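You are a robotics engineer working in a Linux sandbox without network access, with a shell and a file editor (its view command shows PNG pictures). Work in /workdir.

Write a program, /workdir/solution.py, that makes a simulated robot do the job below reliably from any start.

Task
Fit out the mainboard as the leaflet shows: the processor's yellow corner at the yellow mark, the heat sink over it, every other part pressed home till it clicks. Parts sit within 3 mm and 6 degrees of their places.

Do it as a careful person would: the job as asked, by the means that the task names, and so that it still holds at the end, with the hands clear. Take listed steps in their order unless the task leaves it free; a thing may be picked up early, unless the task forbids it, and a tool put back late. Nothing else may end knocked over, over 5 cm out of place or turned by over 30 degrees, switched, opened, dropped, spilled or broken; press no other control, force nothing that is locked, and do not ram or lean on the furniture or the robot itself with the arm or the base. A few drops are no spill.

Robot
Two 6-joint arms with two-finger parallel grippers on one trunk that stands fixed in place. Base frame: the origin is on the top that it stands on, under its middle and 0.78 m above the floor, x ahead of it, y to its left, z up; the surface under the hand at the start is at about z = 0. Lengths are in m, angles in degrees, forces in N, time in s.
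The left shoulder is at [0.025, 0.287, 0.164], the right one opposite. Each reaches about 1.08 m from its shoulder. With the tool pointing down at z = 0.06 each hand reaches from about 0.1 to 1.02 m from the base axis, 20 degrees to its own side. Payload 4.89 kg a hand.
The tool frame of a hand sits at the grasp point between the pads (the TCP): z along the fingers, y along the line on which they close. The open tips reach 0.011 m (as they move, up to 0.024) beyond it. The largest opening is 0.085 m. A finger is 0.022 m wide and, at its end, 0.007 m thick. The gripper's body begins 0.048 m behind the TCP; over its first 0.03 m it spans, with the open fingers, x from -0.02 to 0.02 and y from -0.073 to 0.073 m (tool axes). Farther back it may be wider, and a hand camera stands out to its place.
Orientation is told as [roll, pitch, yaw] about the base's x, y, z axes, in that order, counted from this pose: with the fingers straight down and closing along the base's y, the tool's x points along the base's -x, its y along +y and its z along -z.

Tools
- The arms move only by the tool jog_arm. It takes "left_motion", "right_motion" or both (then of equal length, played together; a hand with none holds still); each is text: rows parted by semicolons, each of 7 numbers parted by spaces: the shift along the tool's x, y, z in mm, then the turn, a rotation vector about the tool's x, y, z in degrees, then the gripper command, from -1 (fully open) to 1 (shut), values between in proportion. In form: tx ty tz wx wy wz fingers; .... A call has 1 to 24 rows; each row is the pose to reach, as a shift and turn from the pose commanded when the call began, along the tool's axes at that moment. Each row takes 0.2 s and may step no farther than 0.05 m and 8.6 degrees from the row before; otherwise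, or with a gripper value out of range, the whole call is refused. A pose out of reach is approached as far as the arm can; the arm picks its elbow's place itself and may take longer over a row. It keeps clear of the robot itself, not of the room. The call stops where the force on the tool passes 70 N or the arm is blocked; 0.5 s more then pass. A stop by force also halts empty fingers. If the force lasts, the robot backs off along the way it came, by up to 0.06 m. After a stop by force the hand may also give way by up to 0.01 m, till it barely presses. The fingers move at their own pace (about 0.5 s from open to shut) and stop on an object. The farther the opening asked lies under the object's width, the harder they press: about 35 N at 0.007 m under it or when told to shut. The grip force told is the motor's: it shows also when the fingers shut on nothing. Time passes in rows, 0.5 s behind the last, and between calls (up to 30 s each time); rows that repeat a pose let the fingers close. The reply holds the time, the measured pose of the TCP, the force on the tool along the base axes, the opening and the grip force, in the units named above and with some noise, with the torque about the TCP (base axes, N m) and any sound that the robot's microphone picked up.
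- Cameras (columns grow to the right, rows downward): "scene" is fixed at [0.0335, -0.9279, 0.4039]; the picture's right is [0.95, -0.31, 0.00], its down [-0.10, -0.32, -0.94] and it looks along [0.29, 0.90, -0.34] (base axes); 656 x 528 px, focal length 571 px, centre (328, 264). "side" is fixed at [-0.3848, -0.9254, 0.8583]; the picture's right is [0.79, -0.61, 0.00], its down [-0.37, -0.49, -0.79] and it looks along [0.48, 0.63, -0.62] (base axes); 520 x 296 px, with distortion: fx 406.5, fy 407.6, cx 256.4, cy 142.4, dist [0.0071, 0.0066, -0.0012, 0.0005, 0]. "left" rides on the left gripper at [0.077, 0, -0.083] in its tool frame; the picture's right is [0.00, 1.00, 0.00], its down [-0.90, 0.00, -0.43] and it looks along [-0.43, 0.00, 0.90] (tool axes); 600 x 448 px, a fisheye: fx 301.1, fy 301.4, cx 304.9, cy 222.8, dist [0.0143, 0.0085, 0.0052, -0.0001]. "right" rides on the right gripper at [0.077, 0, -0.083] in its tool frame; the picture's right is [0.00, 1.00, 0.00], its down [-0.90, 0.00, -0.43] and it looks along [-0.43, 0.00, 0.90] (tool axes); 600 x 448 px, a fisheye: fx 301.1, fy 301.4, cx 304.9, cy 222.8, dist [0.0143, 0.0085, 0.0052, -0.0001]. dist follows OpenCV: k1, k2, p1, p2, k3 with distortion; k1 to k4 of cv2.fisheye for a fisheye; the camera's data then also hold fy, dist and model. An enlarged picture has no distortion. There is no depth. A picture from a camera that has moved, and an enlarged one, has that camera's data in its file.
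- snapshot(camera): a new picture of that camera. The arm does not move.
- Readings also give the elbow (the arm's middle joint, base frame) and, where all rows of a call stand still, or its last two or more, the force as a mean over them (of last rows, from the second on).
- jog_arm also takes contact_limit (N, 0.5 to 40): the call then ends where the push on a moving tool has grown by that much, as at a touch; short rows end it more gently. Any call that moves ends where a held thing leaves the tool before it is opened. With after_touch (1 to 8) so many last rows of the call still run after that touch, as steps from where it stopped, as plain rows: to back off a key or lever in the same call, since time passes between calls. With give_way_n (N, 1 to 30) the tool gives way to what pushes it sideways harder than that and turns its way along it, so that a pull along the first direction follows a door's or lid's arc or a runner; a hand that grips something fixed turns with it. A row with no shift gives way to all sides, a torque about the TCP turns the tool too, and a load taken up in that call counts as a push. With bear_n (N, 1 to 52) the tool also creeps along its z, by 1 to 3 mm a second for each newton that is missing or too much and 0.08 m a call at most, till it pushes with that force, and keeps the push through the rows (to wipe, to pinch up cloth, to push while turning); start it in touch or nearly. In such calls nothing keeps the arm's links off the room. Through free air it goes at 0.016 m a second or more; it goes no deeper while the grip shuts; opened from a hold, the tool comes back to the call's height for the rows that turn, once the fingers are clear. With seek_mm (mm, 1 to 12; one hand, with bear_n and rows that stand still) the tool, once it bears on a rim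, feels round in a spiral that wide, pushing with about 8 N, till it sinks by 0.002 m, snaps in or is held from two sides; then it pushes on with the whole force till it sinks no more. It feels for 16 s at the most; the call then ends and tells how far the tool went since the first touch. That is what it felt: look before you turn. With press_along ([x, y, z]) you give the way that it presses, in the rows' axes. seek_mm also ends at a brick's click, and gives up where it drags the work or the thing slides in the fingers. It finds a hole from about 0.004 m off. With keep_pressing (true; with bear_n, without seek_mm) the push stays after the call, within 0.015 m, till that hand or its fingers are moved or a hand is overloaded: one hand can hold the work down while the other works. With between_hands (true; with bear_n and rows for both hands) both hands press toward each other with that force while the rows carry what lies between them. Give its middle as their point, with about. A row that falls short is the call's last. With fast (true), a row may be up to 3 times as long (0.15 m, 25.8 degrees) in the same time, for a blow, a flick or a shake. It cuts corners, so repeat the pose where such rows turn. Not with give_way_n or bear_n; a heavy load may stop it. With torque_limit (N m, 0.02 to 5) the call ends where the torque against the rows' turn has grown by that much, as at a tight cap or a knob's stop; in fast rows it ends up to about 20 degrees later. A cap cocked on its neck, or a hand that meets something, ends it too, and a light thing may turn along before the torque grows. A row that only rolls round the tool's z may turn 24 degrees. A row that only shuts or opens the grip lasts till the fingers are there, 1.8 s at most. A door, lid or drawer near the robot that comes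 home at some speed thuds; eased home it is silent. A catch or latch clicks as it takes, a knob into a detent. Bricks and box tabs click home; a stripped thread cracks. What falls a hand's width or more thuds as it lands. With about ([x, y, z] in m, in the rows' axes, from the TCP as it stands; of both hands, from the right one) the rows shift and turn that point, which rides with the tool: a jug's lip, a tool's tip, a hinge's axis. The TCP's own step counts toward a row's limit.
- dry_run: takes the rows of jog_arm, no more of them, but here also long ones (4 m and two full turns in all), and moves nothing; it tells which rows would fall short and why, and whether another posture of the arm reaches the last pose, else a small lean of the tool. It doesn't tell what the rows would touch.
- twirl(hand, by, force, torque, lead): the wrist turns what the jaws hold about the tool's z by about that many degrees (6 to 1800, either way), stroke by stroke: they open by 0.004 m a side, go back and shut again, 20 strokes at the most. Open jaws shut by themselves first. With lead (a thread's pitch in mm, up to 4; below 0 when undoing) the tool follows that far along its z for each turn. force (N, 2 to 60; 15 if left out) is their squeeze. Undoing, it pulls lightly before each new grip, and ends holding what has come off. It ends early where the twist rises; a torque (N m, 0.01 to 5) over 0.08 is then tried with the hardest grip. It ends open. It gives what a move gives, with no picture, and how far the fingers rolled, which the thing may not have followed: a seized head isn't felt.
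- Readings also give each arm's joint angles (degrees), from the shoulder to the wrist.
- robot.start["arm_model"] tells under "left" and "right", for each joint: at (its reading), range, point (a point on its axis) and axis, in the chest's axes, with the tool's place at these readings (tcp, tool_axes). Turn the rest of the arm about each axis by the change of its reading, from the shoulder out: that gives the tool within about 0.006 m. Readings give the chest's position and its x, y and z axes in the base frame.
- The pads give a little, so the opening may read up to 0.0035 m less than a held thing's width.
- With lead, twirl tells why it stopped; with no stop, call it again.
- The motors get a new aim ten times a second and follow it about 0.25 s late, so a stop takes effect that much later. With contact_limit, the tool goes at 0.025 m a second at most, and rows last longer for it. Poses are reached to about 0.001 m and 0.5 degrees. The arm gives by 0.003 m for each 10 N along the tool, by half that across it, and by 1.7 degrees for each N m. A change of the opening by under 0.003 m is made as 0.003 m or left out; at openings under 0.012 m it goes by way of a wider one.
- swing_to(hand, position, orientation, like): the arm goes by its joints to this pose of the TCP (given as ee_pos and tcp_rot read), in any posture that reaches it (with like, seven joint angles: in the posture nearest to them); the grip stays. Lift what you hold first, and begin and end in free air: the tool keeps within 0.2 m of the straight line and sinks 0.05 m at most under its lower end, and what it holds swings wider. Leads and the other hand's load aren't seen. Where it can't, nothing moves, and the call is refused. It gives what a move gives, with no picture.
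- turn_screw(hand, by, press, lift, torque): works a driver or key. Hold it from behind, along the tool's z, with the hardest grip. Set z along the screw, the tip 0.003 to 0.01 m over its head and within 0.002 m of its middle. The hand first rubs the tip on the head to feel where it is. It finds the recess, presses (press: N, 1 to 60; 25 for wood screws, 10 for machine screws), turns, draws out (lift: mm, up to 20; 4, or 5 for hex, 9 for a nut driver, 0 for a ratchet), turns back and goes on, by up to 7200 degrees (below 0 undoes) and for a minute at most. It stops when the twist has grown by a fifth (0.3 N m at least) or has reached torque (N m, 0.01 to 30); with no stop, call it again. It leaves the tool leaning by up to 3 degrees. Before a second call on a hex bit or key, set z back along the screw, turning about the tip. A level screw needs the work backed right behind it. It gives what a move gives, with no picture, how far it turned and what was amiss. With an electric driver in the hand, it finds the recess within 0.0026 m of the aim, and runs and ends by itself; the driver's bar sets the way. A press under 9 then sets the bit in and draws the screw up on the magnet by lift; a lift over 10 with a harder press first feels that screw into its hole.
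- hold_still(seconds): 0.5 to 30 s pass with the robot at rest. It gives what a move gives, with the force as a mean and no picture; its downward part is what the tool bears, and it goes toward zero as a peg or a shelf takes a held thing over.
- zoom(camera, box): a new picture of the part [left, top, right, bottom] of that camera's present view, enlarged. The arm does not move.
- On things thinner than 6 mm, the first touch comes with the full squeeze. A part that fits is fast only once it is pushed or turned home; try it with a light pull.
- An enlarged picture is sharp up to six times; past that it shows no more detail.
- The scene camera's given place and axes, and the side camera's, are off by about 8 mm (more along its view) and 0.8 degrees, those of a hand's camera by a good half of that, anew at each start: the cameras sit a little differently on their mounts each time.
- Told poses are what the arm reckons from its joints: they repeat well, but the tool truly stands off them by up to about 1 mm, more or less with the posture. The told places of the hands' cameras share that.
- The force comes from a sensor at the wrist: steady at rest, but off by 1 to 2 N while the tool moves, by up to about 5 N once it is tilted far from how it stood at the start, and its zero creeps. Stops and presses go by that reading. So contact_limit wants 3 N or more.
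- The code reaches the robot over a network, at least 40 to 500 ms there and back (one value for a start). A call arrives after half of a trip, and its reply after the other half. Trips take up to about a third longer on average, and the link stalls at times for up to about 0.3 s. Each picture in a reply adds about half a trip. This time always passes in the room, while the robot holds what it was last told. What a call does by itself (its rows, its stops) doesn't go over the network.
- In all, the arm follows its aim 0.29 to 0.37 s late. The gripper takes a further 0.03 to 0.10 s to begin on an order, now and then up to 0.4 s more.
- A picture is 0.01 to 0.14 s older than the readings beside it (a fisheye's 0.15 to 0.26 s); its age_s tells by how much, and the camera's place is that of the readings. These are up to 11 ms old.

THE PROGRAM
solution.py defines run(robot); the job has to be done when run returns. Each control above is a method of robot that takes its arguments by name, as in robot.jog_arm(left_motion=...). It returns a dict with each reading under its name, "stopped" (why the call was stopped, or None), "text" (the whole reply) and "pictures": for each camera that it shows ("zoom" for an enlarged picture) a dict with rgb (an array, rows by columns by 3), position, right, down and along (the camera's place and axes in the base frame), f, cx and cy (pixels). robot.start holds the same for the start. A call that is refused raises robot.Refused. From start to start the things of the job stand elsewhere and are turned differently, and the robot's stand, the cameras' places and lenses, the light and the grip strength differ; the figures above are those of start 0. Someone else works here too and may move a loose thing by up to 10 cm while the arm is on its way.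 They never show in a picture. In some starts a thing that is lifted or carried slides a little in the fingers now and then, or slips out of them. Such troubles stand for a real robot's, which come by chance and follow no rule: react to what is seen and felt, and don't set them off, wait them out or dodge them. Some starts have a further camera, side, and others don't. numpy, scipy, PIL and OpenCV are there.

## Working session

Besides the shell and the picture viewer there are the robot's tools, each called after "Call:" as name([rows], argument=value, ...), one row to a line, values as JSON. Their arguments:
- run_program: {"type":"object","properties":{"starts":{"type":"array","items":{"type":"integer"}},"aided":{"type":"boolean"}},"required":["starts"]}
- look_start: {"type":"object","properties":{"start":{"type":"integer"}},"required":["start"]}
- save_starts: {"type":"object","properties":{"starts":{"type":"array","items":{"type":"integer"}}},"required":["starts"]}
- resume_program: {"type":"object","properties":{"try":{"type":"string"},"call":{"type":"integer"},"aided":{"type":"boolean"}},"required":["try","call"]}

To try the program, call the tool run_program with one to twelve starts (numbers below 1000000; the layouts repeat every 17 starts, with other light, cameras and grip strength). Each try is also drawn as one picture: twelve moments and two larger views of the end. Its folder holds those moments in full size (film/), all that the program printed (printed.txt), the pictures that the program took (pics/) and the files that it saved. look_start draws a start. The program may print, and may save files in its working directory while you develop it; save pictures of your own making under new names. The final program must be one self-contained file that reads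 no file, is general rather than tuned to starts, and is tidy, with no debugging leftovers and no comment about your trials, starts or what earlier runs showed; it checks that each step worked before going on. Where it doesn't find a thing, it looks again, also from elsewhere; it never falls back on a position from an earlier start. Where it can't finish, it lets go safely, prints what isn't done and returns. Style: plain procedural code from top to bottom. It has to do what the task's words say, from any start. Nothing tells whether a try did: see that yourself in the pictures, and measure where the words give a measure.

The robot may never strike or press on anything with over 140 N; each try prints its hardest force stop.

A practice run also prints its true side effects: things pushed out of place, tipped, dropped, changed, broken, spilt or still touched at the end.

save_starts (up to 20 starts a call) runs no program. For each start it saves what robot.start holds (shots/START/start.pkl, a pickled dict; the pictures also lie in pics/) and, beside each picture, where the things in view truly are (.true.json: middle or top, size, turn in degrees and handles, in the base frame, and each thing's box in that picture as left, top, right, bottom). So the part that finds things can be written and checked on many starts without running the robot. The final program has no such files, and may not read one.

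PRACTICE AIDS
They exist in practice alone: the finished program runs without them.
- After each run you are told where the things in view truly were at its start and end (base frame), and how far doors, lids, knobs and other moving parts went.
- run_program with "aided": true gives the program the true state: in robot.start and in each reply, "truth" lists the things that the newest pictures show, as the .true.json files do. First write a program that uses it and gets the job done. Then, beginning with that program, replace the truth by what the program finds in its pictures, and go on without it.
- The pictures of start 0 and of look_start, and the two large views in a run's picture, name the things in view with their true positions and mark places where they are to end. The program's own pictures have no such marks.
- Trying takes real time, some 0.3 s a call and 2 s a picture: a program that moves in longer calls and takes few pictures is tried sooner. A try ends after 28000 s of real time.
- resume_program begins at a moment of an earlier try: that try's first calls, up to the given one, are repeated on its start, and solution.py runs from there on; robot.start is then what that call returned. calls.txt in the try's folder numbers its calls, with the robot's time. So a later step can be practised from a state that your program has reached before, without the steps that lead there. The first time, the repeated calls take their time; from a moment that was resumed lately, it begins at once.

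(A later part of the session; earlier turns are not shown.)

Call:
run_program(starts=[168,169,170,171,172,173,174])

```text
start 168: the program ran to its end; ended at 1845 s after 1090 calls; force stops 0; side effects: none; picture: runs/047_start168/film.png
truly, at the start (base frame, m): processor middle [0.28, -0.222, 0.017], turned -90.0 degrees; round heat sink middle [0.561, -0.25, 0.018], turned -87.0 degrees; chipset heat sink middle [0.21, -0.405, 0.009], turned -2.0 degrees; regulator heat sink middle [0.331, -0.25, 0.02], turned -90.0 degrees; regulator heat sink middle [0.329, -0.426, 0.007], turned 44.0 degrees; coin cell middle [0.28, -0.28, 0.017], turned -90.0 degrees; beeper middle [0.452, -0.471, 0.007], turned -114.0 degrees; red memory stick middle [0.275, 0.272, 0.026], turned -82.0 degrees; red memory stick middle [0.279, 0.245, 0.026], turned -82.0 degrees; red memory stick middle [0.283, 0.218, 0.026], turned -82.0 degrees; red memory stick middle [0.286, 0.192, 0.026], turned -82.0 degrees; push pin middle [0.171, -0.244, 0.007], turned 34.0 degrees; push pin middle [0.434, -0.355, 0.007], turned -169.0 degrees; push pin middle [0.345, -0.167, 0.007], turned 95.0 degrees; push pin middle [0.452, -0.142, 0.014], turned -85.0 degrees; processor fan middle [0.568, -0.385, 0.008], turned -143.0 degrees
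truly, at the end (base frame, m): processor middle [0.395, 0.0, 0.019], turned -90.0 degrees; round heat sink middle [0.395, 0.0, 0.039], turned -90.0 degrees; chipset heat sink middle [0.28, -0.08, 0.023], turned 90.0 degrees; regulator heat sink middle [0.46, 0.026, 0.026], turned -90.0 degrees; regulator heat sink middle [0.46, -0.026, 0.026], turned 90.0 degrees; coin cell middle [0.266, -0.026, 0.019], turned -92.0 degrees; beeper middle [0.304, -0.046, 0.022], turned 35.0 degrees; red memory stick middle [0.39, -0.065, 0.032], turned -90.0 degrees; red memory stick middle [0.39, -0.088, 0.032], turned -90.0 degrees; red memory stick middle [0.39, 0.066, 0.032], turned -90.0 degrees; red memory stick middle [0.39, 0.088, 0.032], turned -90.0 degrees; push pin middle [0.355, 0.04, 0.032], turned 161.0 degrees; push pin middle [0.435, 0.04, 0.032], turned 135.0 degrees; push pin middle [0.355, -0.04, 0.032], turned -90.0 degrees; push pin middle [0.435, -0.04, 0.032], turned 146.0 degrees; processor fan middle [0.395, 0.0, 0.059], turned -90.0 degrees
All parts are fitted.

start 169: the program ran to its end; ended at 1992 s after 1147 calls; force stops 0; side effects: none; picture: runs/047_start169/film.png
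truly, at the start (base frame, m): processor middle [0.28, -0.222, 0.017], turned -90.0 degrees; round heat sink middle [0.563, -0.316, 0.018], turned 81.0 degrees; chipset heat sink middle [0.296, -0.365, 0.017], turned -172.0 degrees; regulator heat sink middle [0.356, -0.317, 0.015], turned 50.0 degrees; regulator heat sink middle [0.392, -0.411, 0.011], turned 59.0 degrees; coin cell middle [0.28, -0.28, 0.017], turned -90.0 degrees; beeper middle [0.191, -0.359, 0.007], turned 68.0 degrees; red memory stick middle [0.295, 0.281, 0.026], turned -96.0 degrees; red memory stick middle [0.292, 0.254, 0.026], turned -96.0 degrees; red memory stick middle [0.289, 0.227, 0.026], turned -96.0 degrees; red memory stick middle [0.286, 0.2, 0.026], turned -96.0 degrees; push pin middle [0.404, -0.368, 0.015], turned 56.0 degrees; push pin middle [0.127, -0.174, 0.007], turned 107.0 degrees; push pin middle [0.322, -0.155, 0.007], turned 75.0 degrees; push pin middle [0.393, -0.478, 0.007], turned 62.0 degrees; processor fan middle [0.655, -0.423, 0.008], turned 169.0 degrees
truly, at the end (base frame, m): processor middle [0.395, 0.0, 0.019], turned -90.0 degrees; round heat sink middle [0.395, 0.0, 0.039], turned 90.0 degrees; chipset heat sink middle [0.28, -0.08, 0.023], turned -90.0 degrees; regulator heat sink middle [0.46, -0.026, 0.026], turned 90.0 degrees; regulator heat sink middle [0.46, 0.026, 0.026], turned 90.0 degrees; coin cell middle [0.266, -0.026, 0.019], turned -88.0 degrees; beeper middle [0.304, -0.046, 0.022], turned 121.0 degrees; red memory stick middle [0.39, -0.065, 0.032], turned -90.0 degrees; red memory stick middle [0.39, -0.088, 0.032], turned -90.0 degrees; red memory stick middle [0.39, 0.088, 0.032], turned -90.0 degrees; red memory stick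 middle [0.39, 0.066, 0.032], turned -90.0 degrees; push pin middle [0.355, -0.04, 0.032], turned 104.0 degrees; push pin middle [0.435, -0.04, 0.032], turned 158.0 degrees; push pin middle [0.355, 0.04, 0.032], turned 172.0 degrees; push pin middle [0.435, 0.04, 0.032], turned -169.0 degrees; processor fan middle [0.395, 0.0, 0.059], turned 180.0 degrees
All parts are fitted.

start 170: the program ran to its end; ended at 1445 s after 1046 calls; force stops 0; side effects: none; picture: runs/047_start170/film.png
truly, at the start (base frame, m): processor middle [0.288, -0.214, 0.017], turned -89.0 degrees; round heat sink middle [0.526, -0.253, 0.018], turned -93.0 degrees; chipset heat sink middle [0.309, -0.4, 0.013], turned -123.0 degrees; regulator heat sink middle [0.339, -0.17, 0.012], turned 10.0 degrees; regulator heat sink middle [0.335, -0.263, 0.015], turned 88.0 degrees; coin cell middle [0.289, -0.272, 0.017], turned -89.0 degrees; beeper middle [0.634, -0.313, 0.007], turned 167.0 degrees; red memory stick middle [0.233, 0.27, 0.026], turned -76.0 degrees; red memory stick middle [0.24, 0.244, 0.026], turned -76.0 degrees; red memory stick middle [0.246, 0.218, 0.026], turned -76.0 degrees; red memory stick middle [0.253, 0.192, 0.026], turned -76.0 degrees; push pin middle [0.372, -0.452, 0.007], turned -112.0 degrees; push pin middle [0.21, -0.436, 0.007], turned -57.0 degrees; push pin middle [0.509, -0.155, 0.007], turned -125.0 degrees; push pin middle [0.449, -0.173, 0.007], turned 117.0 degrees; processor fan middle [0.49, -0.385, 0.008], turned 95.0 degrees
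truly, at the end (base frame, m): processor middle [0.395, 0.0, 0.019], turned -90.0 degrees; round heat sink middle [0.395, 0.0, 0.039], turned -90.0 degrees; chipset heat sink middle [0.28, -0.08, 0.023], turned -90.0 degrees; regulator heat sink middle [0.46, -0.026, 0.026], turned 90.0 degrees; regulator heat sink middle [0.46, 0.026, 0.026], turned -90.0 degrees; coin cell middle [0.266, -0.026, 0.019], turned -86.0 degrees; beeper middle [0.304, -0.046, 0.022], turned -10.0 degrees; red memory stick middle [0.39, -0.088, 0.032], turned -90.0 degrees; red memory stick middle [0.39, 0.065, 0.032], turned -90.0 degrees; red memory stick middle [0.39, 0.088, 0.032], turned -90.0 degrees; red memory stick middle [0.39, -0.065, 0.032], turned -90.0 degrees; push pin middle [0.435, 0.04, 0.032], turned -32.0 degrees; push pin middle [0.355, 0.04, 0.032], turned -23.0 degrees; push pin middle [0.355, -0.04, 0.032], turned -55.0 degrees; push pin middle [0.435, -0.04, 0.032], turned 148.0 degrees; processor fan middle [0.395, 0.0, 0.059], turned -180.0 degrees
All parts are fitted.

start 171: the program ran to its end; ended at 1620 s after 1192 calls; force stops 0; side effects: none; picture: runs/047_start171/film.png
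truly, at the start (base frame, m): processor middle [0.28, -0.222, 0.017], turned -90.0 degrees; round heat sink middle [0.48, -0.25, 0.018], turned -84.0 degrees; chipset heat sink middle [0.149, -0.237, 0.009], turned 21.0 degrees; regulator heat sink middle [0.378, -0.187, 0.014], turned -28.0 degrees; regulator heat sink middle [0.361, -0.356, 0.015], turned -135.0 degrees; coin cell middle [0.28, -0.28, 0.017], turned -90.0 degrees; beeper middle [0.214, -0.201, 0.007], turned 176.0 degrees; red memory stick middle [0.333, 0.284, 0.026], turned -94.0 degrees; red memory stick middle [0.331, 0.257, 0.026], turned -94.0 degrees; red memory stick middle [0.329, 0.23, 0.026], turned -94.0 degrees; red memory stick middle [0.327, 0.203, 0.026], turned -94.0 degrees; push pin middle [0.53, -0.039, 0.007], turned 118.0 degrees; push pin middle [0.531, 0.076, 0.007], turned -17.0 degrees; push pin middle [0.197, -0.07, 0.007], turned -100.0 degrees; push pin middle [0.374, -0.466, 0.007], turned 137.0 degrees; processor fan middle [0.554, -0.406, 0.008], turned 171.0 degrees
truly, at the end (base frame, m): processor middle [0.395, 0.0, 0.019], turned -90.0 degrees; round heat sink middle [0.396, 0.0, 0.039], turned -90.0 degrees; chipset heat sink middle [0.28, -0.08, 0.023], turned 90.0 degrees; regulator heat sink middle [0.46, 0.026, 0.026], turned -90.0 degrees; regulator heat sink middle [0.46, -0.026, 0.026], turned -90.0 degrees; coin cell middle [0.266, -0.026, 0.019], turned -84.0 degrees; beeper middle [0.304, -0.046, 0.022], turned 158.0 degrees; red memory stick middle [0.39, 0.088, 0.032], turned -90.0 degrees; red memory stick middle [0.39, 0.066, 0.032], turned -90.0 degrees; red memory stick middle [0.39, -0.066, 0.032], turned -90.0 degrees; red memory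 stick middle [0.39, -0.088, 0.032], turned -90.0 degrees; push pin middle [0.435, 0.04, 0.032], turned 41.0 degrees; push pin middle [0.355, 0.04, 0.032], turned 156.0 degrees; push pin middle [0.355, -0.04, 0.032], turned -70.0 degrees; push pin middle [0.435, -0.04, 0.032], turned -31.0 degrees; processor fan middle [0.396, 0.0, 0.059], turned 180.0 degrees
All parts are fitted.

start 172: the program ran to its end; ended at 1577 s after 1067 calls; force stops 0; side effects: none; picture: runs/047_start172/film.png
truly, at the start (base frame, m): processor middle [0.28, -0.222, 0.017], turned -90.0 degrees; round heat sink middle [0.485, -0.245, 0.018], turned -90.0 degrees; chipset heat sink middle [0.28, -0.35, 0.017], turned -90.0 degrees; regulator heat sink middle [0.341, -0.176, 0.012], turned -65.0 degrees; regulator heat sink middle [0.423, -0.326, 0.011], turned -163.0 degrees; coin cell middle [0.28, -0.28, 0.017], turned -90.0 degrees; beeper middle [0.528, -0.127, 0.007], turned 13.0 degrees; red memory stick middle [0.198, 0.268, 0.026], turned -78.0 degrees; red memory stick middle [0.204, 0.242, 0.026], turned -78.0 degrees; red memory stick middle [0.209, 0.215, 0.026], turned -78.0 degrees; red memory stick middle [0.215, 0.189, 0.026], turned -78.0 degrees; push pin middle [0.335, -0.428, 0.007], turned 121.0 degrees; push pin middle [0.43, -0.277, 0.007], turned 177.0 degrees; push pin middle [0.577, -0.356, 0.007], turned 169.0 degrees; push pin middle [0.241, -0.137, 0.017], turned 0.0 degrees; processor fan middle [0.642, -0.23, 0.008], turned 23.0 degrees
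truly, at the end (base frame, m): processor middle [0.395, 0.0, 0.019], turned -90.0 degrees; round heat sink middle [0.395, 0.0, 0.039], turned -90.0 degrees; chipset heat sink middle [0.28, -0.08, 0.023], turned -90.0 degrees; regulator heat sink middle [0.46, 0.026, 0.026], turned -90.0 degrees; regulator heat sink middle [0.46, -0.026, 0.026], turned -90.0 degrees; coin cell middle [0.266, -0.026, 0.019], turned -90.0 degrees; beeper middle [0.304, -0.046, 0.022], turned 12.0 degrees; red memory stick middle [0.39, -0.088, 0.032], turned -90.0 degrees; red memory stick middle [0.39, -0.065, 0.032], turned -90.0 degrees; red memory stick middle [0.39, 0.088, 0.032], turned -90.0 degrees; red memory stick middle [0.39, 0.065, 0.032], turned -90.0 degrees; push pin middle [0.355, -0.04, 0.032], turned 131.0 degrees; push pin middle [0.435, -0.04, 0.032], turned -80.0 degrees; push pin middle [0.435, 0.04, 0.032], turned 155.0 degrees; push pin middle [0.355, 0.04, 0.032], turned 175.0 degrees; processor fan middle [0.395, 0.0, 0.059], turned 90.0 degrees
All parts are fitted.

start 173: the program ran to its end; ended at 1515 s after 1024 calls; force stops 0; side effects: none; picture: runs/047_start173/film.png
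truly, at the start (base frame, m): processor middle [0.28, -0.272, 0.017], turned -90.0 degrees; round heat sink middle [0.504, -0.301, 0.018], turned -54.0 degrees; chipset heat sink middle [0.127, -0.291, 0.009], turned 59.0 degrees; regulator heat sink middle [0.324, -0.223, 0.007], turned -1.0 degrees; regulator heat sink middle [0.331, -0.38, 0.02], turned -90.0 degrees; coin cell middle [0.28, -0.33, 0.017], turned -90.0 degrees; beeper middle [0.167, -0.374, 0.007], turned 23.0 degrees; red memory stick middle [0.233, 0.239, 0.026], turned -78.0 degrees; red memory stick middle [0.239, 0.213, 0.026], turned -78.0 degrees; red memory stick middle [0.244, 0.186, 0.026], turned -78.0 degrees; red memory stick middle [0.249, 0.16, 0.026], turned -78.0 degrees; push pin middle [0.212, -0.287, 0.007], turned 150.0 degrees; push pin middle [0.521, -0.409, 0.007], turned 104.0 degrees; push pin middle [0.445, -0.415, 0.007], turned 47.0 degrees; push pin middle [0.334, -0.275, 0.015], turned 115.0 degrees; processor fan middle [0.396, -0.514, 0.008], turned -127.0 degrees
truly, at the end (base frame, m): processor middle [0.396, -0.051, 0.019], turned -90.0 degrees; round heat sink middle [0.396, -0.05, 0.039], turned -90.0 degrees; chipset heat sink middle [0.28, -0.13, 0.023], turned 90.0 degrees; regulator heat sink middle [0.46, -0.024, 0.026], turned -90.0 degrees; regulator heat sink middle [0.46, -0.076, 0.026], turned -90.0 degrees; coin cell middle [0.266, -0.076, 0.019], turned -6.0 degrees; beeper middle [0.304, -0.096, 0.022], turned 168.0 degrees; red memory stick middle [0.39, -0.116, 0.032], turned -90.0 degrees; red memory stick middle [0.39, 0.038, 0.032], turned -90.0 degrees; red memory stick middle [0.39, 0.015, 0.032], turned -90.0 degrees; red memory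 stick middle [0.39, -0.138, 0.032], turned -90.0 degrees; push pin middle [0.435, -0.09, 0.032], turned 149.0 degrees; push pin middle [0.355, -0.01, 0.032], turned 95.0 degrees; push pin middle [0.355, -0.09, 0.032], turned 73.0 degrees; push pin middle [0.435, -0.011, 0.032], turned 109.0 degrees; processor fan middle [0.396, -0.05, 0.059], turned -90.0 degrees
All parts are fitted.

start 174: the program ran to its end; ended at 1862 s after 993 calls; force stops 0; side effects: none; picture: runs/047_start174/film.png
truly, at the start (base frame, m): processor middle [0.28, -0.222, 0.017], turned -90.0 degrees; round heat sink middle [0.471, -0.227, 0.018], turned -90.0 degrees; chipset heat sink middle [0.117, -0.258, 0.009], turned 144.0 degrees; regulator heat sink middle [0.185, -0.105, 0.007], turned -10.0 degrees; regulator heat sink middle [0.331, -0.33, 0.02], turned -90.0 degrees; coin cell middle [0.28, -0.28, 0.017], turned -90.0 degrees; beeper middle [0.465, -0.396, 0.007], turned 173.0 degrees; red memory stick middle [0.32, 0.285, 0.026], turned -88.0 degrees; red memory stick middle [0.321, 0.258, 0.026], turned -88.0 degrees; red memory stick middle [0.322, 0.231, 0.026], turned -88.0 degrees; red memory stick middle [0.323, 0.204, 0.026], turned -88.0 degrees; push pin middle [0.099, -0.061, 0.007], turned -3.0 degrees; push pin middle [0.574, -0.401, 0.007], turned -108.0 degrees; push pin middle [0.534, -0.315, 0.007], turned 145.0 degrees; push pin middle [0.513, -0.366, 0.007], turned -27.0 degrees; processor fan middle [0.33, -0.436, 0.008], turned -84.0 degrees
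truly, at the end (base frame, m): processor middle [0.396, 0.0, 0.019], turned -90.0 degrees; round heat sink middle [0.396, 0.0, 0.039], turned -90.0 degrees; chipset heat sink middle [0.28, -0.08, 0.023], turned 90.0 degrees; regulator heat sink middle [0.46, -0.026, 0.026], turned -90.0 degrees; regulator heat sink middle [0.46, 0.026, 0.026], turned -90.0 degrees; coin cell middle [0.266, -0.026, 0.019], turned -7.0 degrees; beeper middle [0.304, -0.046, 0.022], turned -26.0 degrees; red memory stick middle [0.39, 0.065, 0.032], turned -90.0 degrees; red memory stick middle [0.39, 0.088, 0.032], turned -90.0 degrees; red memory stick middle [0.39, -0.088, 0.032], turned -90.0 degrees; red memory stick middle [0.39, -0.066, 0.032], turned -90.0 degrees; push pin middle [0.355, 0.04, 0.032], turned -36.0 degrees; push pin middle [0.435, 0.04, 0.032], turned -104.0 degrees; push pin middle [0.435, -0.04, 0.032], turned 107.0 degrees; push pin middle [0.355, -0.04, 0.032], turned -87.0 degrees; processor fan middle [0.396, 0.0, 0.059], turned -1.0 degrees
All parts are fitted.
```

```bash
cd /workdir; cat chk2.py; echo ------; cat grid.py; echo ------; for s in 168 169 170 171 172 173 174; do echo "== $s"; cat runs/047_start$s/printed.txt; ls runs/047_start$s; ls runs/047_start$s/pics | grep png | tail -4; done
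```

```text
import sys,glob,json,numpy as np,cv2
run=sys.argv[1]; rows=[]; S=125; N=5
for d in sorted(glob.glob(f'runs/{run}_start*')):
    fs=sorted(glob.glob(d+'/pics/*_zoom.json'),key=lambda f:int(f.split('/')[-1].split('_')[0]))
    P=np.array([json.load(open(f))['position'] for f in fs])*1000
    again=[i for i in range(46,len(fs)) if np.linalg.norm(P[:22]-P[i],axis=1).min()<3]
    firsts=[i for i in again if not any(i-k in again for k in range(1,3))]
    for i in firsts:
        j=i
        while j in again or j+1 in again: j+=1
        row=[]
        for k in [i-3,i-2,i-1,j,j+1]:
            im=cv2.imread(fs[k][:-4]+'png'); im=cv2.resize(im,(S,S),interpolation=cv2.INTER_AREA)
            cv2.putText(im,d[-3:]+' '+fs[k].split('/')[-1][:-10]+(' after' if k>=j else ''),(3,14),0,0.5,(0,255,255),1); row.append(im)
        rows.append(np.hstack(row))
for n in range(0,len(rows),16): cv2.imwrite(f'v/ev{run}_{n//16}.png',np.vstack(rows[n:n+16]))
print(len(rows))
------
import cv2,numpy as np,sys
# usage: grid.py out cols size [flip] files...
out,cols,size=sys.argv[1],int(sys.argv[2]),int(sys.argv[3]); fs=sys.argv[4:]; flip=False
if fs[0]=='flip': flip=True; fs=fs[1:]
ims=[]
for f in fs:
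    im=cv2.imread(f)
    if flip: im=np.ascontiguousarray(im[::-1,::-1])
    s=size/max(im.shape[:2]); im=cv2.resize(im,None,fx=s,fy=s,interpolation=cv2.INTER_AREA if s<1 else cv2.INTER_CUBIC)
    cv2.putText(im,f.split('/')[-1][:-4],(3,14),0,0.5,(0,255,255),1)
    ims.append(im)
H=max(i.shape[0] for i in ims); W=max(i.shape[1] for i in ims)
ims=[np.pad(i,((0,H-i.shape[0]),(0,W-i.shape[1]),(0,0))) for i in ims]
while len(ims)%cols: ims.append(np.zeros_like(ims[0]))
cv2.imwrite(out,np.vstack([np.hstack(ims[i:i+cols]) for i in range(0,len(ims),cols)]))
------
== 168
All parts are fitted.
calls.txt
film
film.png
pics
printed.txt
solution.py
987_zoom.png
990_zoom.png
993_zoom.png
997_zoom.png
== 169
All parts are fitted.
calls.txt
film
film.png
pics
printed.txt
solution.py
983_zoom.png
986_zoom.png
994_zoom.png
998_zoom.png
== 170
All parts are fitted.
calls.txt
film
film.png
pics
printed.txt
solution.py
982_zoom.png
985_zoom.png
990_zoom.png
993_zoom.png
== 171
All parts are fitted.
calls.txt
film
film.png
pics
printed.txt
solution.py
983_zoom.png
984_zoom.png
993_zoom.png
997_zoom.png
== 172
All parts are fitted.
calls.txt
film
film.png
pics
printed.txt
solution.py
980_zoom.png
990_zoom.png
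993_zoom.png
998_zoom.png
== 173
All parts are fitted.
calls.txt
film
film.png
pics
printed.txt
solution.py
988_zoom.png
992_zoom.png
996_zoom.png
999_zoom.png
== 174
All parts are fitted.
calls.txt
film
film.png
pics
printed.txt
solution.py
976_zoom.png
977_zoom.png
986_zoom.png
989_zoom.png
```

```bash
cd /workdir; python3 chk2.py 047; ls -t v | head
```

```text
0
end046.png
ev046_0.png
t.png
end045.png
ev045_1.png
ev045_0.png
seq.png
ev044_1.png
ev044_0.png
proc044.png
```

```bash
cd /workdir; cmp solution.py runs/047_start168/solution.py && echo same; F=""; for s in 168 169 170 171 172 173 174; do d=runs/047_start$s/pics; ls $d | grep _zoom.png | sort -n | tail -3 | tr '\n' ' '; ls $d | grep -c _zoom.png; for f in $(ls $d | grep _zoom.png | sort -n | tail -3); do F="$F $d/$f"; done; done; python3 grid.py v/end047.png 6 300 $F; ls runs/047_start168/film; tail -30 runs/047_start168/calls.txt | cut -c1-160; for s in 168 169 170 171 172 173 174; do echo $s $(grep -ci click runs/047_start$s/calls.txt) $(grep -ci thud runs/047_start$s/calls.txt); done
```

```text
same
1138_zoom.png 1149_zoom.png 1152_zoom.png 270
1196_zoom.png 1207_zoom.png 1210_zoom.png 281
1091_zoom.png 1102_zoom.png 1105_zoom.png 257
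1239_zoom.png 1251_zoom.png 1254_zoom.png 272
1114_zoom.png 1125_zoom.png 1128_zoom.png 258
1069_zoom.png 1081_zoom.png 1084_zoom.png 250
1043_zoom.png 1055_zoom.png 1058_zoom.png 247
00_0s.png
01_53s.png
02_91s.png
03_155s.png
04_279s.png
05_441s.png
06_611s.png
07_838s.png
08_1032s.png
09_1277s.png
10_1503s.png
11_1845s.png
1061 1787.2 s zoom
1062 1787.8 s zoom
1063 1788.6 s dry_run
1064 1793.5 s jog_arm
1065 1808.0 s jog_arm
1066 1810.3 s jog_arm
1067 1811.6 s jog_arm
1068 1813.3 s jog_arm
1069 1813.7 s dry_run
1070 1815.9 s jog_arm
1071 1816.3 s zoom
1072 1816.9 s dry_run
1073 1820.4 s jog_arm
1074 1820.8 s zoom
1075 1821.6 s dry_run
1076 1823.0 s jog_arm
1077 1825.1 s jog_arm
1078 1826.5 s jog_arm
1079 1828.5 s jog_arm
1080 1830.2 s jog_arm
1081 1831.7 s jog_arm
1082 1833.0 s jog_arm
1083 1833.5 s dry_run
1084 1834.8 s jog_arm
1085 1835.2 s zoom
1086 1835.8 s dry_run
1087 1839.2 s jog_arm
1088 1839.6 s zoom
1089 1840.5 s dry_run
1090 1845.2 s jog_arm
168 0 0
169 0 0
170 0 0
171 0 0
172 0 0
173 0 0
174 0 0
```

View /workdir/v/end047.png

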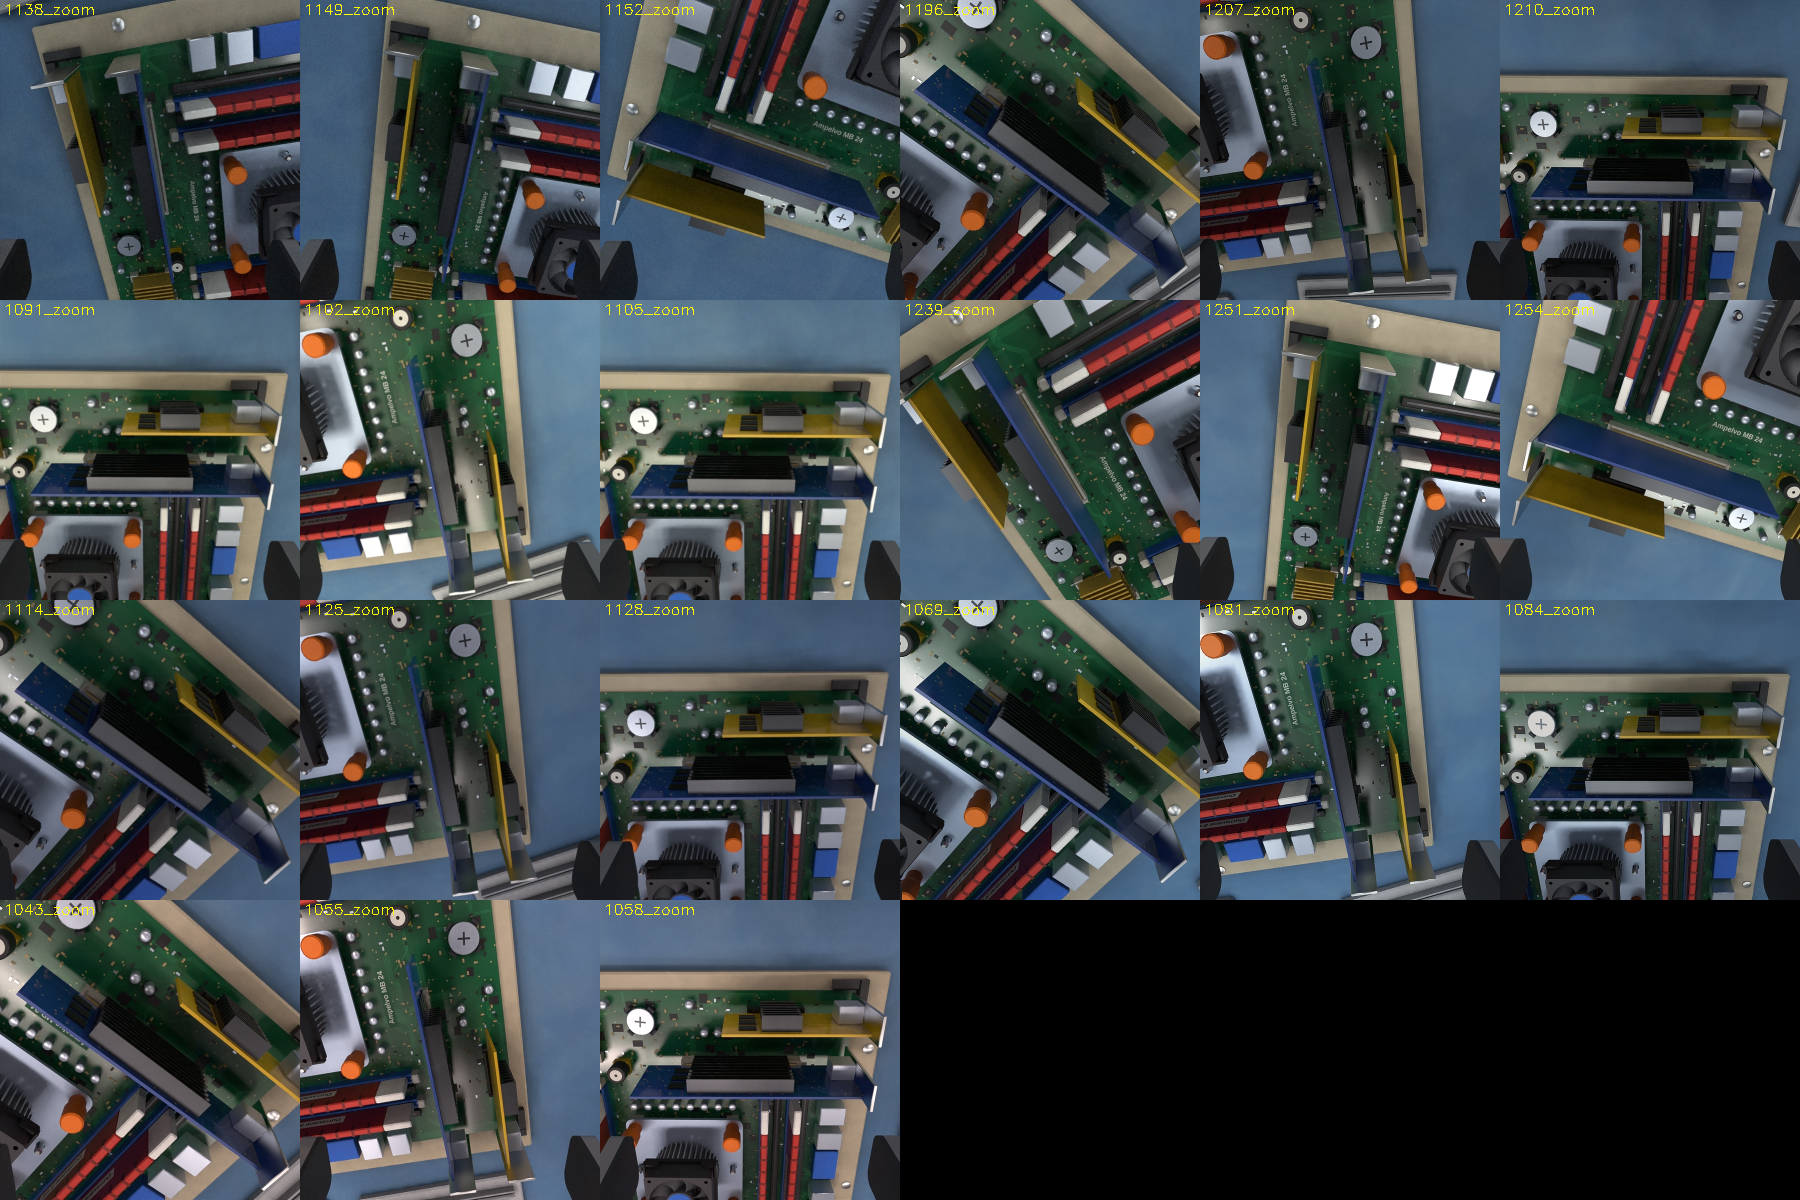

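```bash
cd /workdir; grep -n "^def " solution.py | tail -60; sed -n '/^def run(/,$p' solution.py
```

```text
1751:def tipped(kind_name, pose):
1758:def flipped(kind_name, pose):
1764:def in_sight_lines(kind_name, pose, views):
1771:def find(name, views, low, high, least=0.45):
1809:def mark_changes(view, first):
1822:def changes_since(firsts):
1832:def bench_area():
1854:def widest_opening(tool, width, around, spares=(14, 10, 7, 4.5)):
1860:def back_off(hand, distance=45.0):
1864:def rise(hand, height, **options):
1868:def height_over(hand, pose):
1872:def close_up(hand, name):
1876:def force_on(hand):
1880:def stand_comes_along(hand, name):
1890:def grip(name, hand, grasp):
1929:def take(name, hand, grasp):
1950:def still_holds(hand):
1961:def see_in_hand(hand, from_aside=False):
1989:def see_fixture(hand, fixture, spot):
1998:def press(hand, force, **options):
2005:def press_home(hand, travel_left):
2016:def let_go(hand):
2025:def hover(hand, fixture, place, from_aside, followed=False):
2046:def put(hand, fixture, place, home=False, wary=False):
2083:def set_down(hand):
2102:def carry(name, plan, fixture, places, home=False):
2115:def hand_over(name):
2136:def wriggle_free(hand, name, other):
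2150:def pull_apart(name, other):
2175:def hover_tips(name, spots, costs, pinched=False):
2191:def push_in(name, seat):
2212:def nudge(name, least_gain):
2244:def nearer_hand(point):
2248:def find_all(views, names):
2256:def look_over_bench():
2275:def settle(name):
2292:def look_closely(name):
2306:def search_views(name, attempt):
2319:def search(name):
2337:def parts_on(fixture):
2341:def follow(fixture):
2350:def locate(name):
2363:def check_neighbours(spots, checked):
2372:def seat_offset(name, step):
2382:def in_seat(name, step):
2387:def lies_flush(name, step):
2392:def see_seated(name, step):
2404:def loose_near(solids, within, but):
2411:def first_move(name, fixture, seats, stops, shunned):
2437:def next_move(name, fixture, seats, shunned, bench_first):
2445:def clear_away(name, spared=()):
2466:def uncover(name, spared=()):
2478:def make_room(name, fixture, seats, least_gain):
2489:def finish_seating(name, step):
2506:def is_over_board(name):
2510:def rank(name, put_off, failures):
2518:def do_step(step):
2567:def processor_lies_right():
2572:def do_job(undone):
2583:def run(robot):
def run(robot):
    now.update(robot=robot, reply=robot.start, hand=None)
    undone = list(JOB)
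    try:
        look_over_bench()
        do_job(undone)
    except robot.Refused as refusal:
        print("The robot refused a call:", refusal)
    for hand in HANDS:
        if still_holds(hand):
            set_down(hand)
        opening_asked[hand] = WIDEST
        park(hand, ASIDE)
    print("Not done: " + ", ".join(step[0] for step in undone) if undone else "All parts are fitted.")
```

```bash
cd /workdir; sed -n '2100,2114p;2290,2362p;2518,2566p' solution.py
```

```text
def carry(name, plan, fixture, places, home=False):
    """Moves a part as planned; if that fails, it is set down elsewhere. Gives what went wrong, or None."""
    hand, grasp, spin, number = plan
    things[name]["pose"] = things[name]["pose"] @ spin
    trouble = take(name, hand, grasp)
    for wary in (False, True):
        if still_holds(hand) and trouble != "has turned in the fingers":
            trouble = put(hand, fixture, places[number], home, wary)
    if still_holds(hand):
        set_down(hand)
    return trouble




def look_closely(name):
    """Looks at a thing from two sides, again if it isn't where it was taken to be. Tells whether it is there."""
    for _ in range(3):
        centre, radius = middle_of(name), KINDS[NAMES[name]]["radius"]
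        hand = nearer_hand(centre)
        views = look_round(hand, outline_of(name), name) or look_round(OTHER[hand], outline_of(name), name)
        reach = 1.5 * radius + 25
        found = bool(views) and find(name, views, centre - reach, centre + reach, LOOKS[NAMES[name]]["least"])
        settle(name)
        if not found or np.linalg.norm(middle_of(name) - centre) < 0.4 * radius + 10:
            return found
    return False


def search_views(name, attempt):
    """New pictures in which to look for a thing, and the corners of where to look; wider at each attempt."""
    if attempt >= 2:
        return changes_since(first_views) if attempt == 2 else survey("right", 70) + survey("left", 70), *bench_area()
    centre = middle_of(name) * [1, 1, 0]
    patch = level_grid(centre - 90, centre + 91, 10, 45).reshape(-1, 3)
    high = np.minimum(centre[:2] + 200, bench_area()[1])
    low = np.minimum(centre[:2], high) - 200
    if attempt == 0:
        return changes_since(best_views(first_views, patch, 4)), low, high
    return look_round(nearer_hand(centre), patch, name, 3, 230), low, high


def search(name):
    """Looks for a thing round about where it was, then all over the bench. Tells whether it was found."""
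    before = things.get(name)
    for attempt in range(0 if before else 2, 4):
        views, low, high = search_views(name, attempt)
        for _ in range(3):
            if not find(name, views, low, high, 0.35):
                break
            guess = things[name]["pose"]
            if look_closely(name):
                return True
            for view in views:
                tints_of(view)[silhouette(view, guess, KINDS[NAMES[name]]["shape"]["corners"]) > 0] = TINTS.index("mat")
            del things[name]
            things.update({name: before} if before else {})
    return False


def parts_on(fixture):
    return [name for name in loose_near(solids_of(fixture), 2, dropped) if middle_of(name)[2] > 12]


def follow(fixture):
    """Makes sure of where a fixture is, and tells whether it is there. What stands on it moves with it."""
    before, parts = things[fixture]["pose"], parts_on(fixture)
    found = look_closely(fixture) or search(fixture)
    for name in parts:
        things[name]["pose"] = things[fixture]["pose"] @ inverse(before) @ things[name]["pose"]
    return found


def locate(name):
    """Makes sure of where a part is. If it has left its place on a stand, the stand may have been moved with it."""
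    if name not in things or things[name].get("doubtful"):
        return search(name)
    before, stands = things[name], [stand for stand in FIXTURES[1:] if stand in things and name in parts_on(stand)]
    found = look_closely(name)
    if stands and not (found and np.abs(things[name]["pose"] - before["pose"]).max() < 6):
        things[name] = before
        follow(stands[0])
        found = look_closely(name)
    return found or search(name)


def do_step(step):
    """Brings a part of this step's kind to its seat, by as many moves as it takes. Tells whether it is home."""
    kind_name, fixture, place = step
    seats = place @ np.array(HANDLING[kind_name]["turns"])
    spare = [name for name in NAMES if NAMES[name] == kind_name and name not in fitted]
    shunned, put_off, checked = {name: [] for name in spare}, set(), set()
    for attempt in range(30):
        name = min(spare, key=lambda name: rank(name, name in put_off, len(shunned[name])))
        if not locate(name):
            spare.remove(name)
            if not spare:
                return False
            continue
        if uncover(name):
            continue
        move = next_move(name, fixture, seats, shunned[name], "card" in name and attempt % 5 < 2)
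        if move is None and lies_flush(name, step):
            fitted[name] = step
            return True
        if move is None and kind_name == "memory stick" and hand_over(name):
            continue
        may_topple = move is None or level_attitude(things[name]["pose"]) is UPSIDE_DOWN
        if move is None and name in dropped and gap(solids_of(name), on_bench([name])) < 20:
            move = freeing_move(name, shunned[name])
        if move is None and name not in put_off and len(spare) > 1 and not is_over_board(name):
            put_off.add(name)
            continue
        if move is None:
            shunned[name].append(None)
            stuck = shunned[name].count(None)
            if not make_room(name, fixture, seats, 4 if stuck < 3 else 0.5 if stuck < 5 else -20) and stuck > 10:
                return False
            continue
        trouble = carry(name, *move, home=move[1] == fixture and HANDLING[kind_name]["clicks"])
        dropped.update([name] * may_topple)
        set_on_seat = not trouble and move[1] == fixture
        if set_on_seat and finish_seating(name, step) or trouble == "sits fast" and in_seat(name, step):
            fitted[name] = step
            return True
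        if trouble == "something in the way":
            check_neighbours([middle_of(name), placed_on(*move[1:])[move[0][3], :3, 3]], checked)
        hand, way = move[0][0], move[0][1]["way"]
        if trouble in ("fell short", "no way there"):
            shunned[name] += [hand, (hand, way), (hand, way)]
        else:
            shunned[name] = shunned[name] + [(hand, way)] if trouble or move[1] == fixture else []
    return False
```

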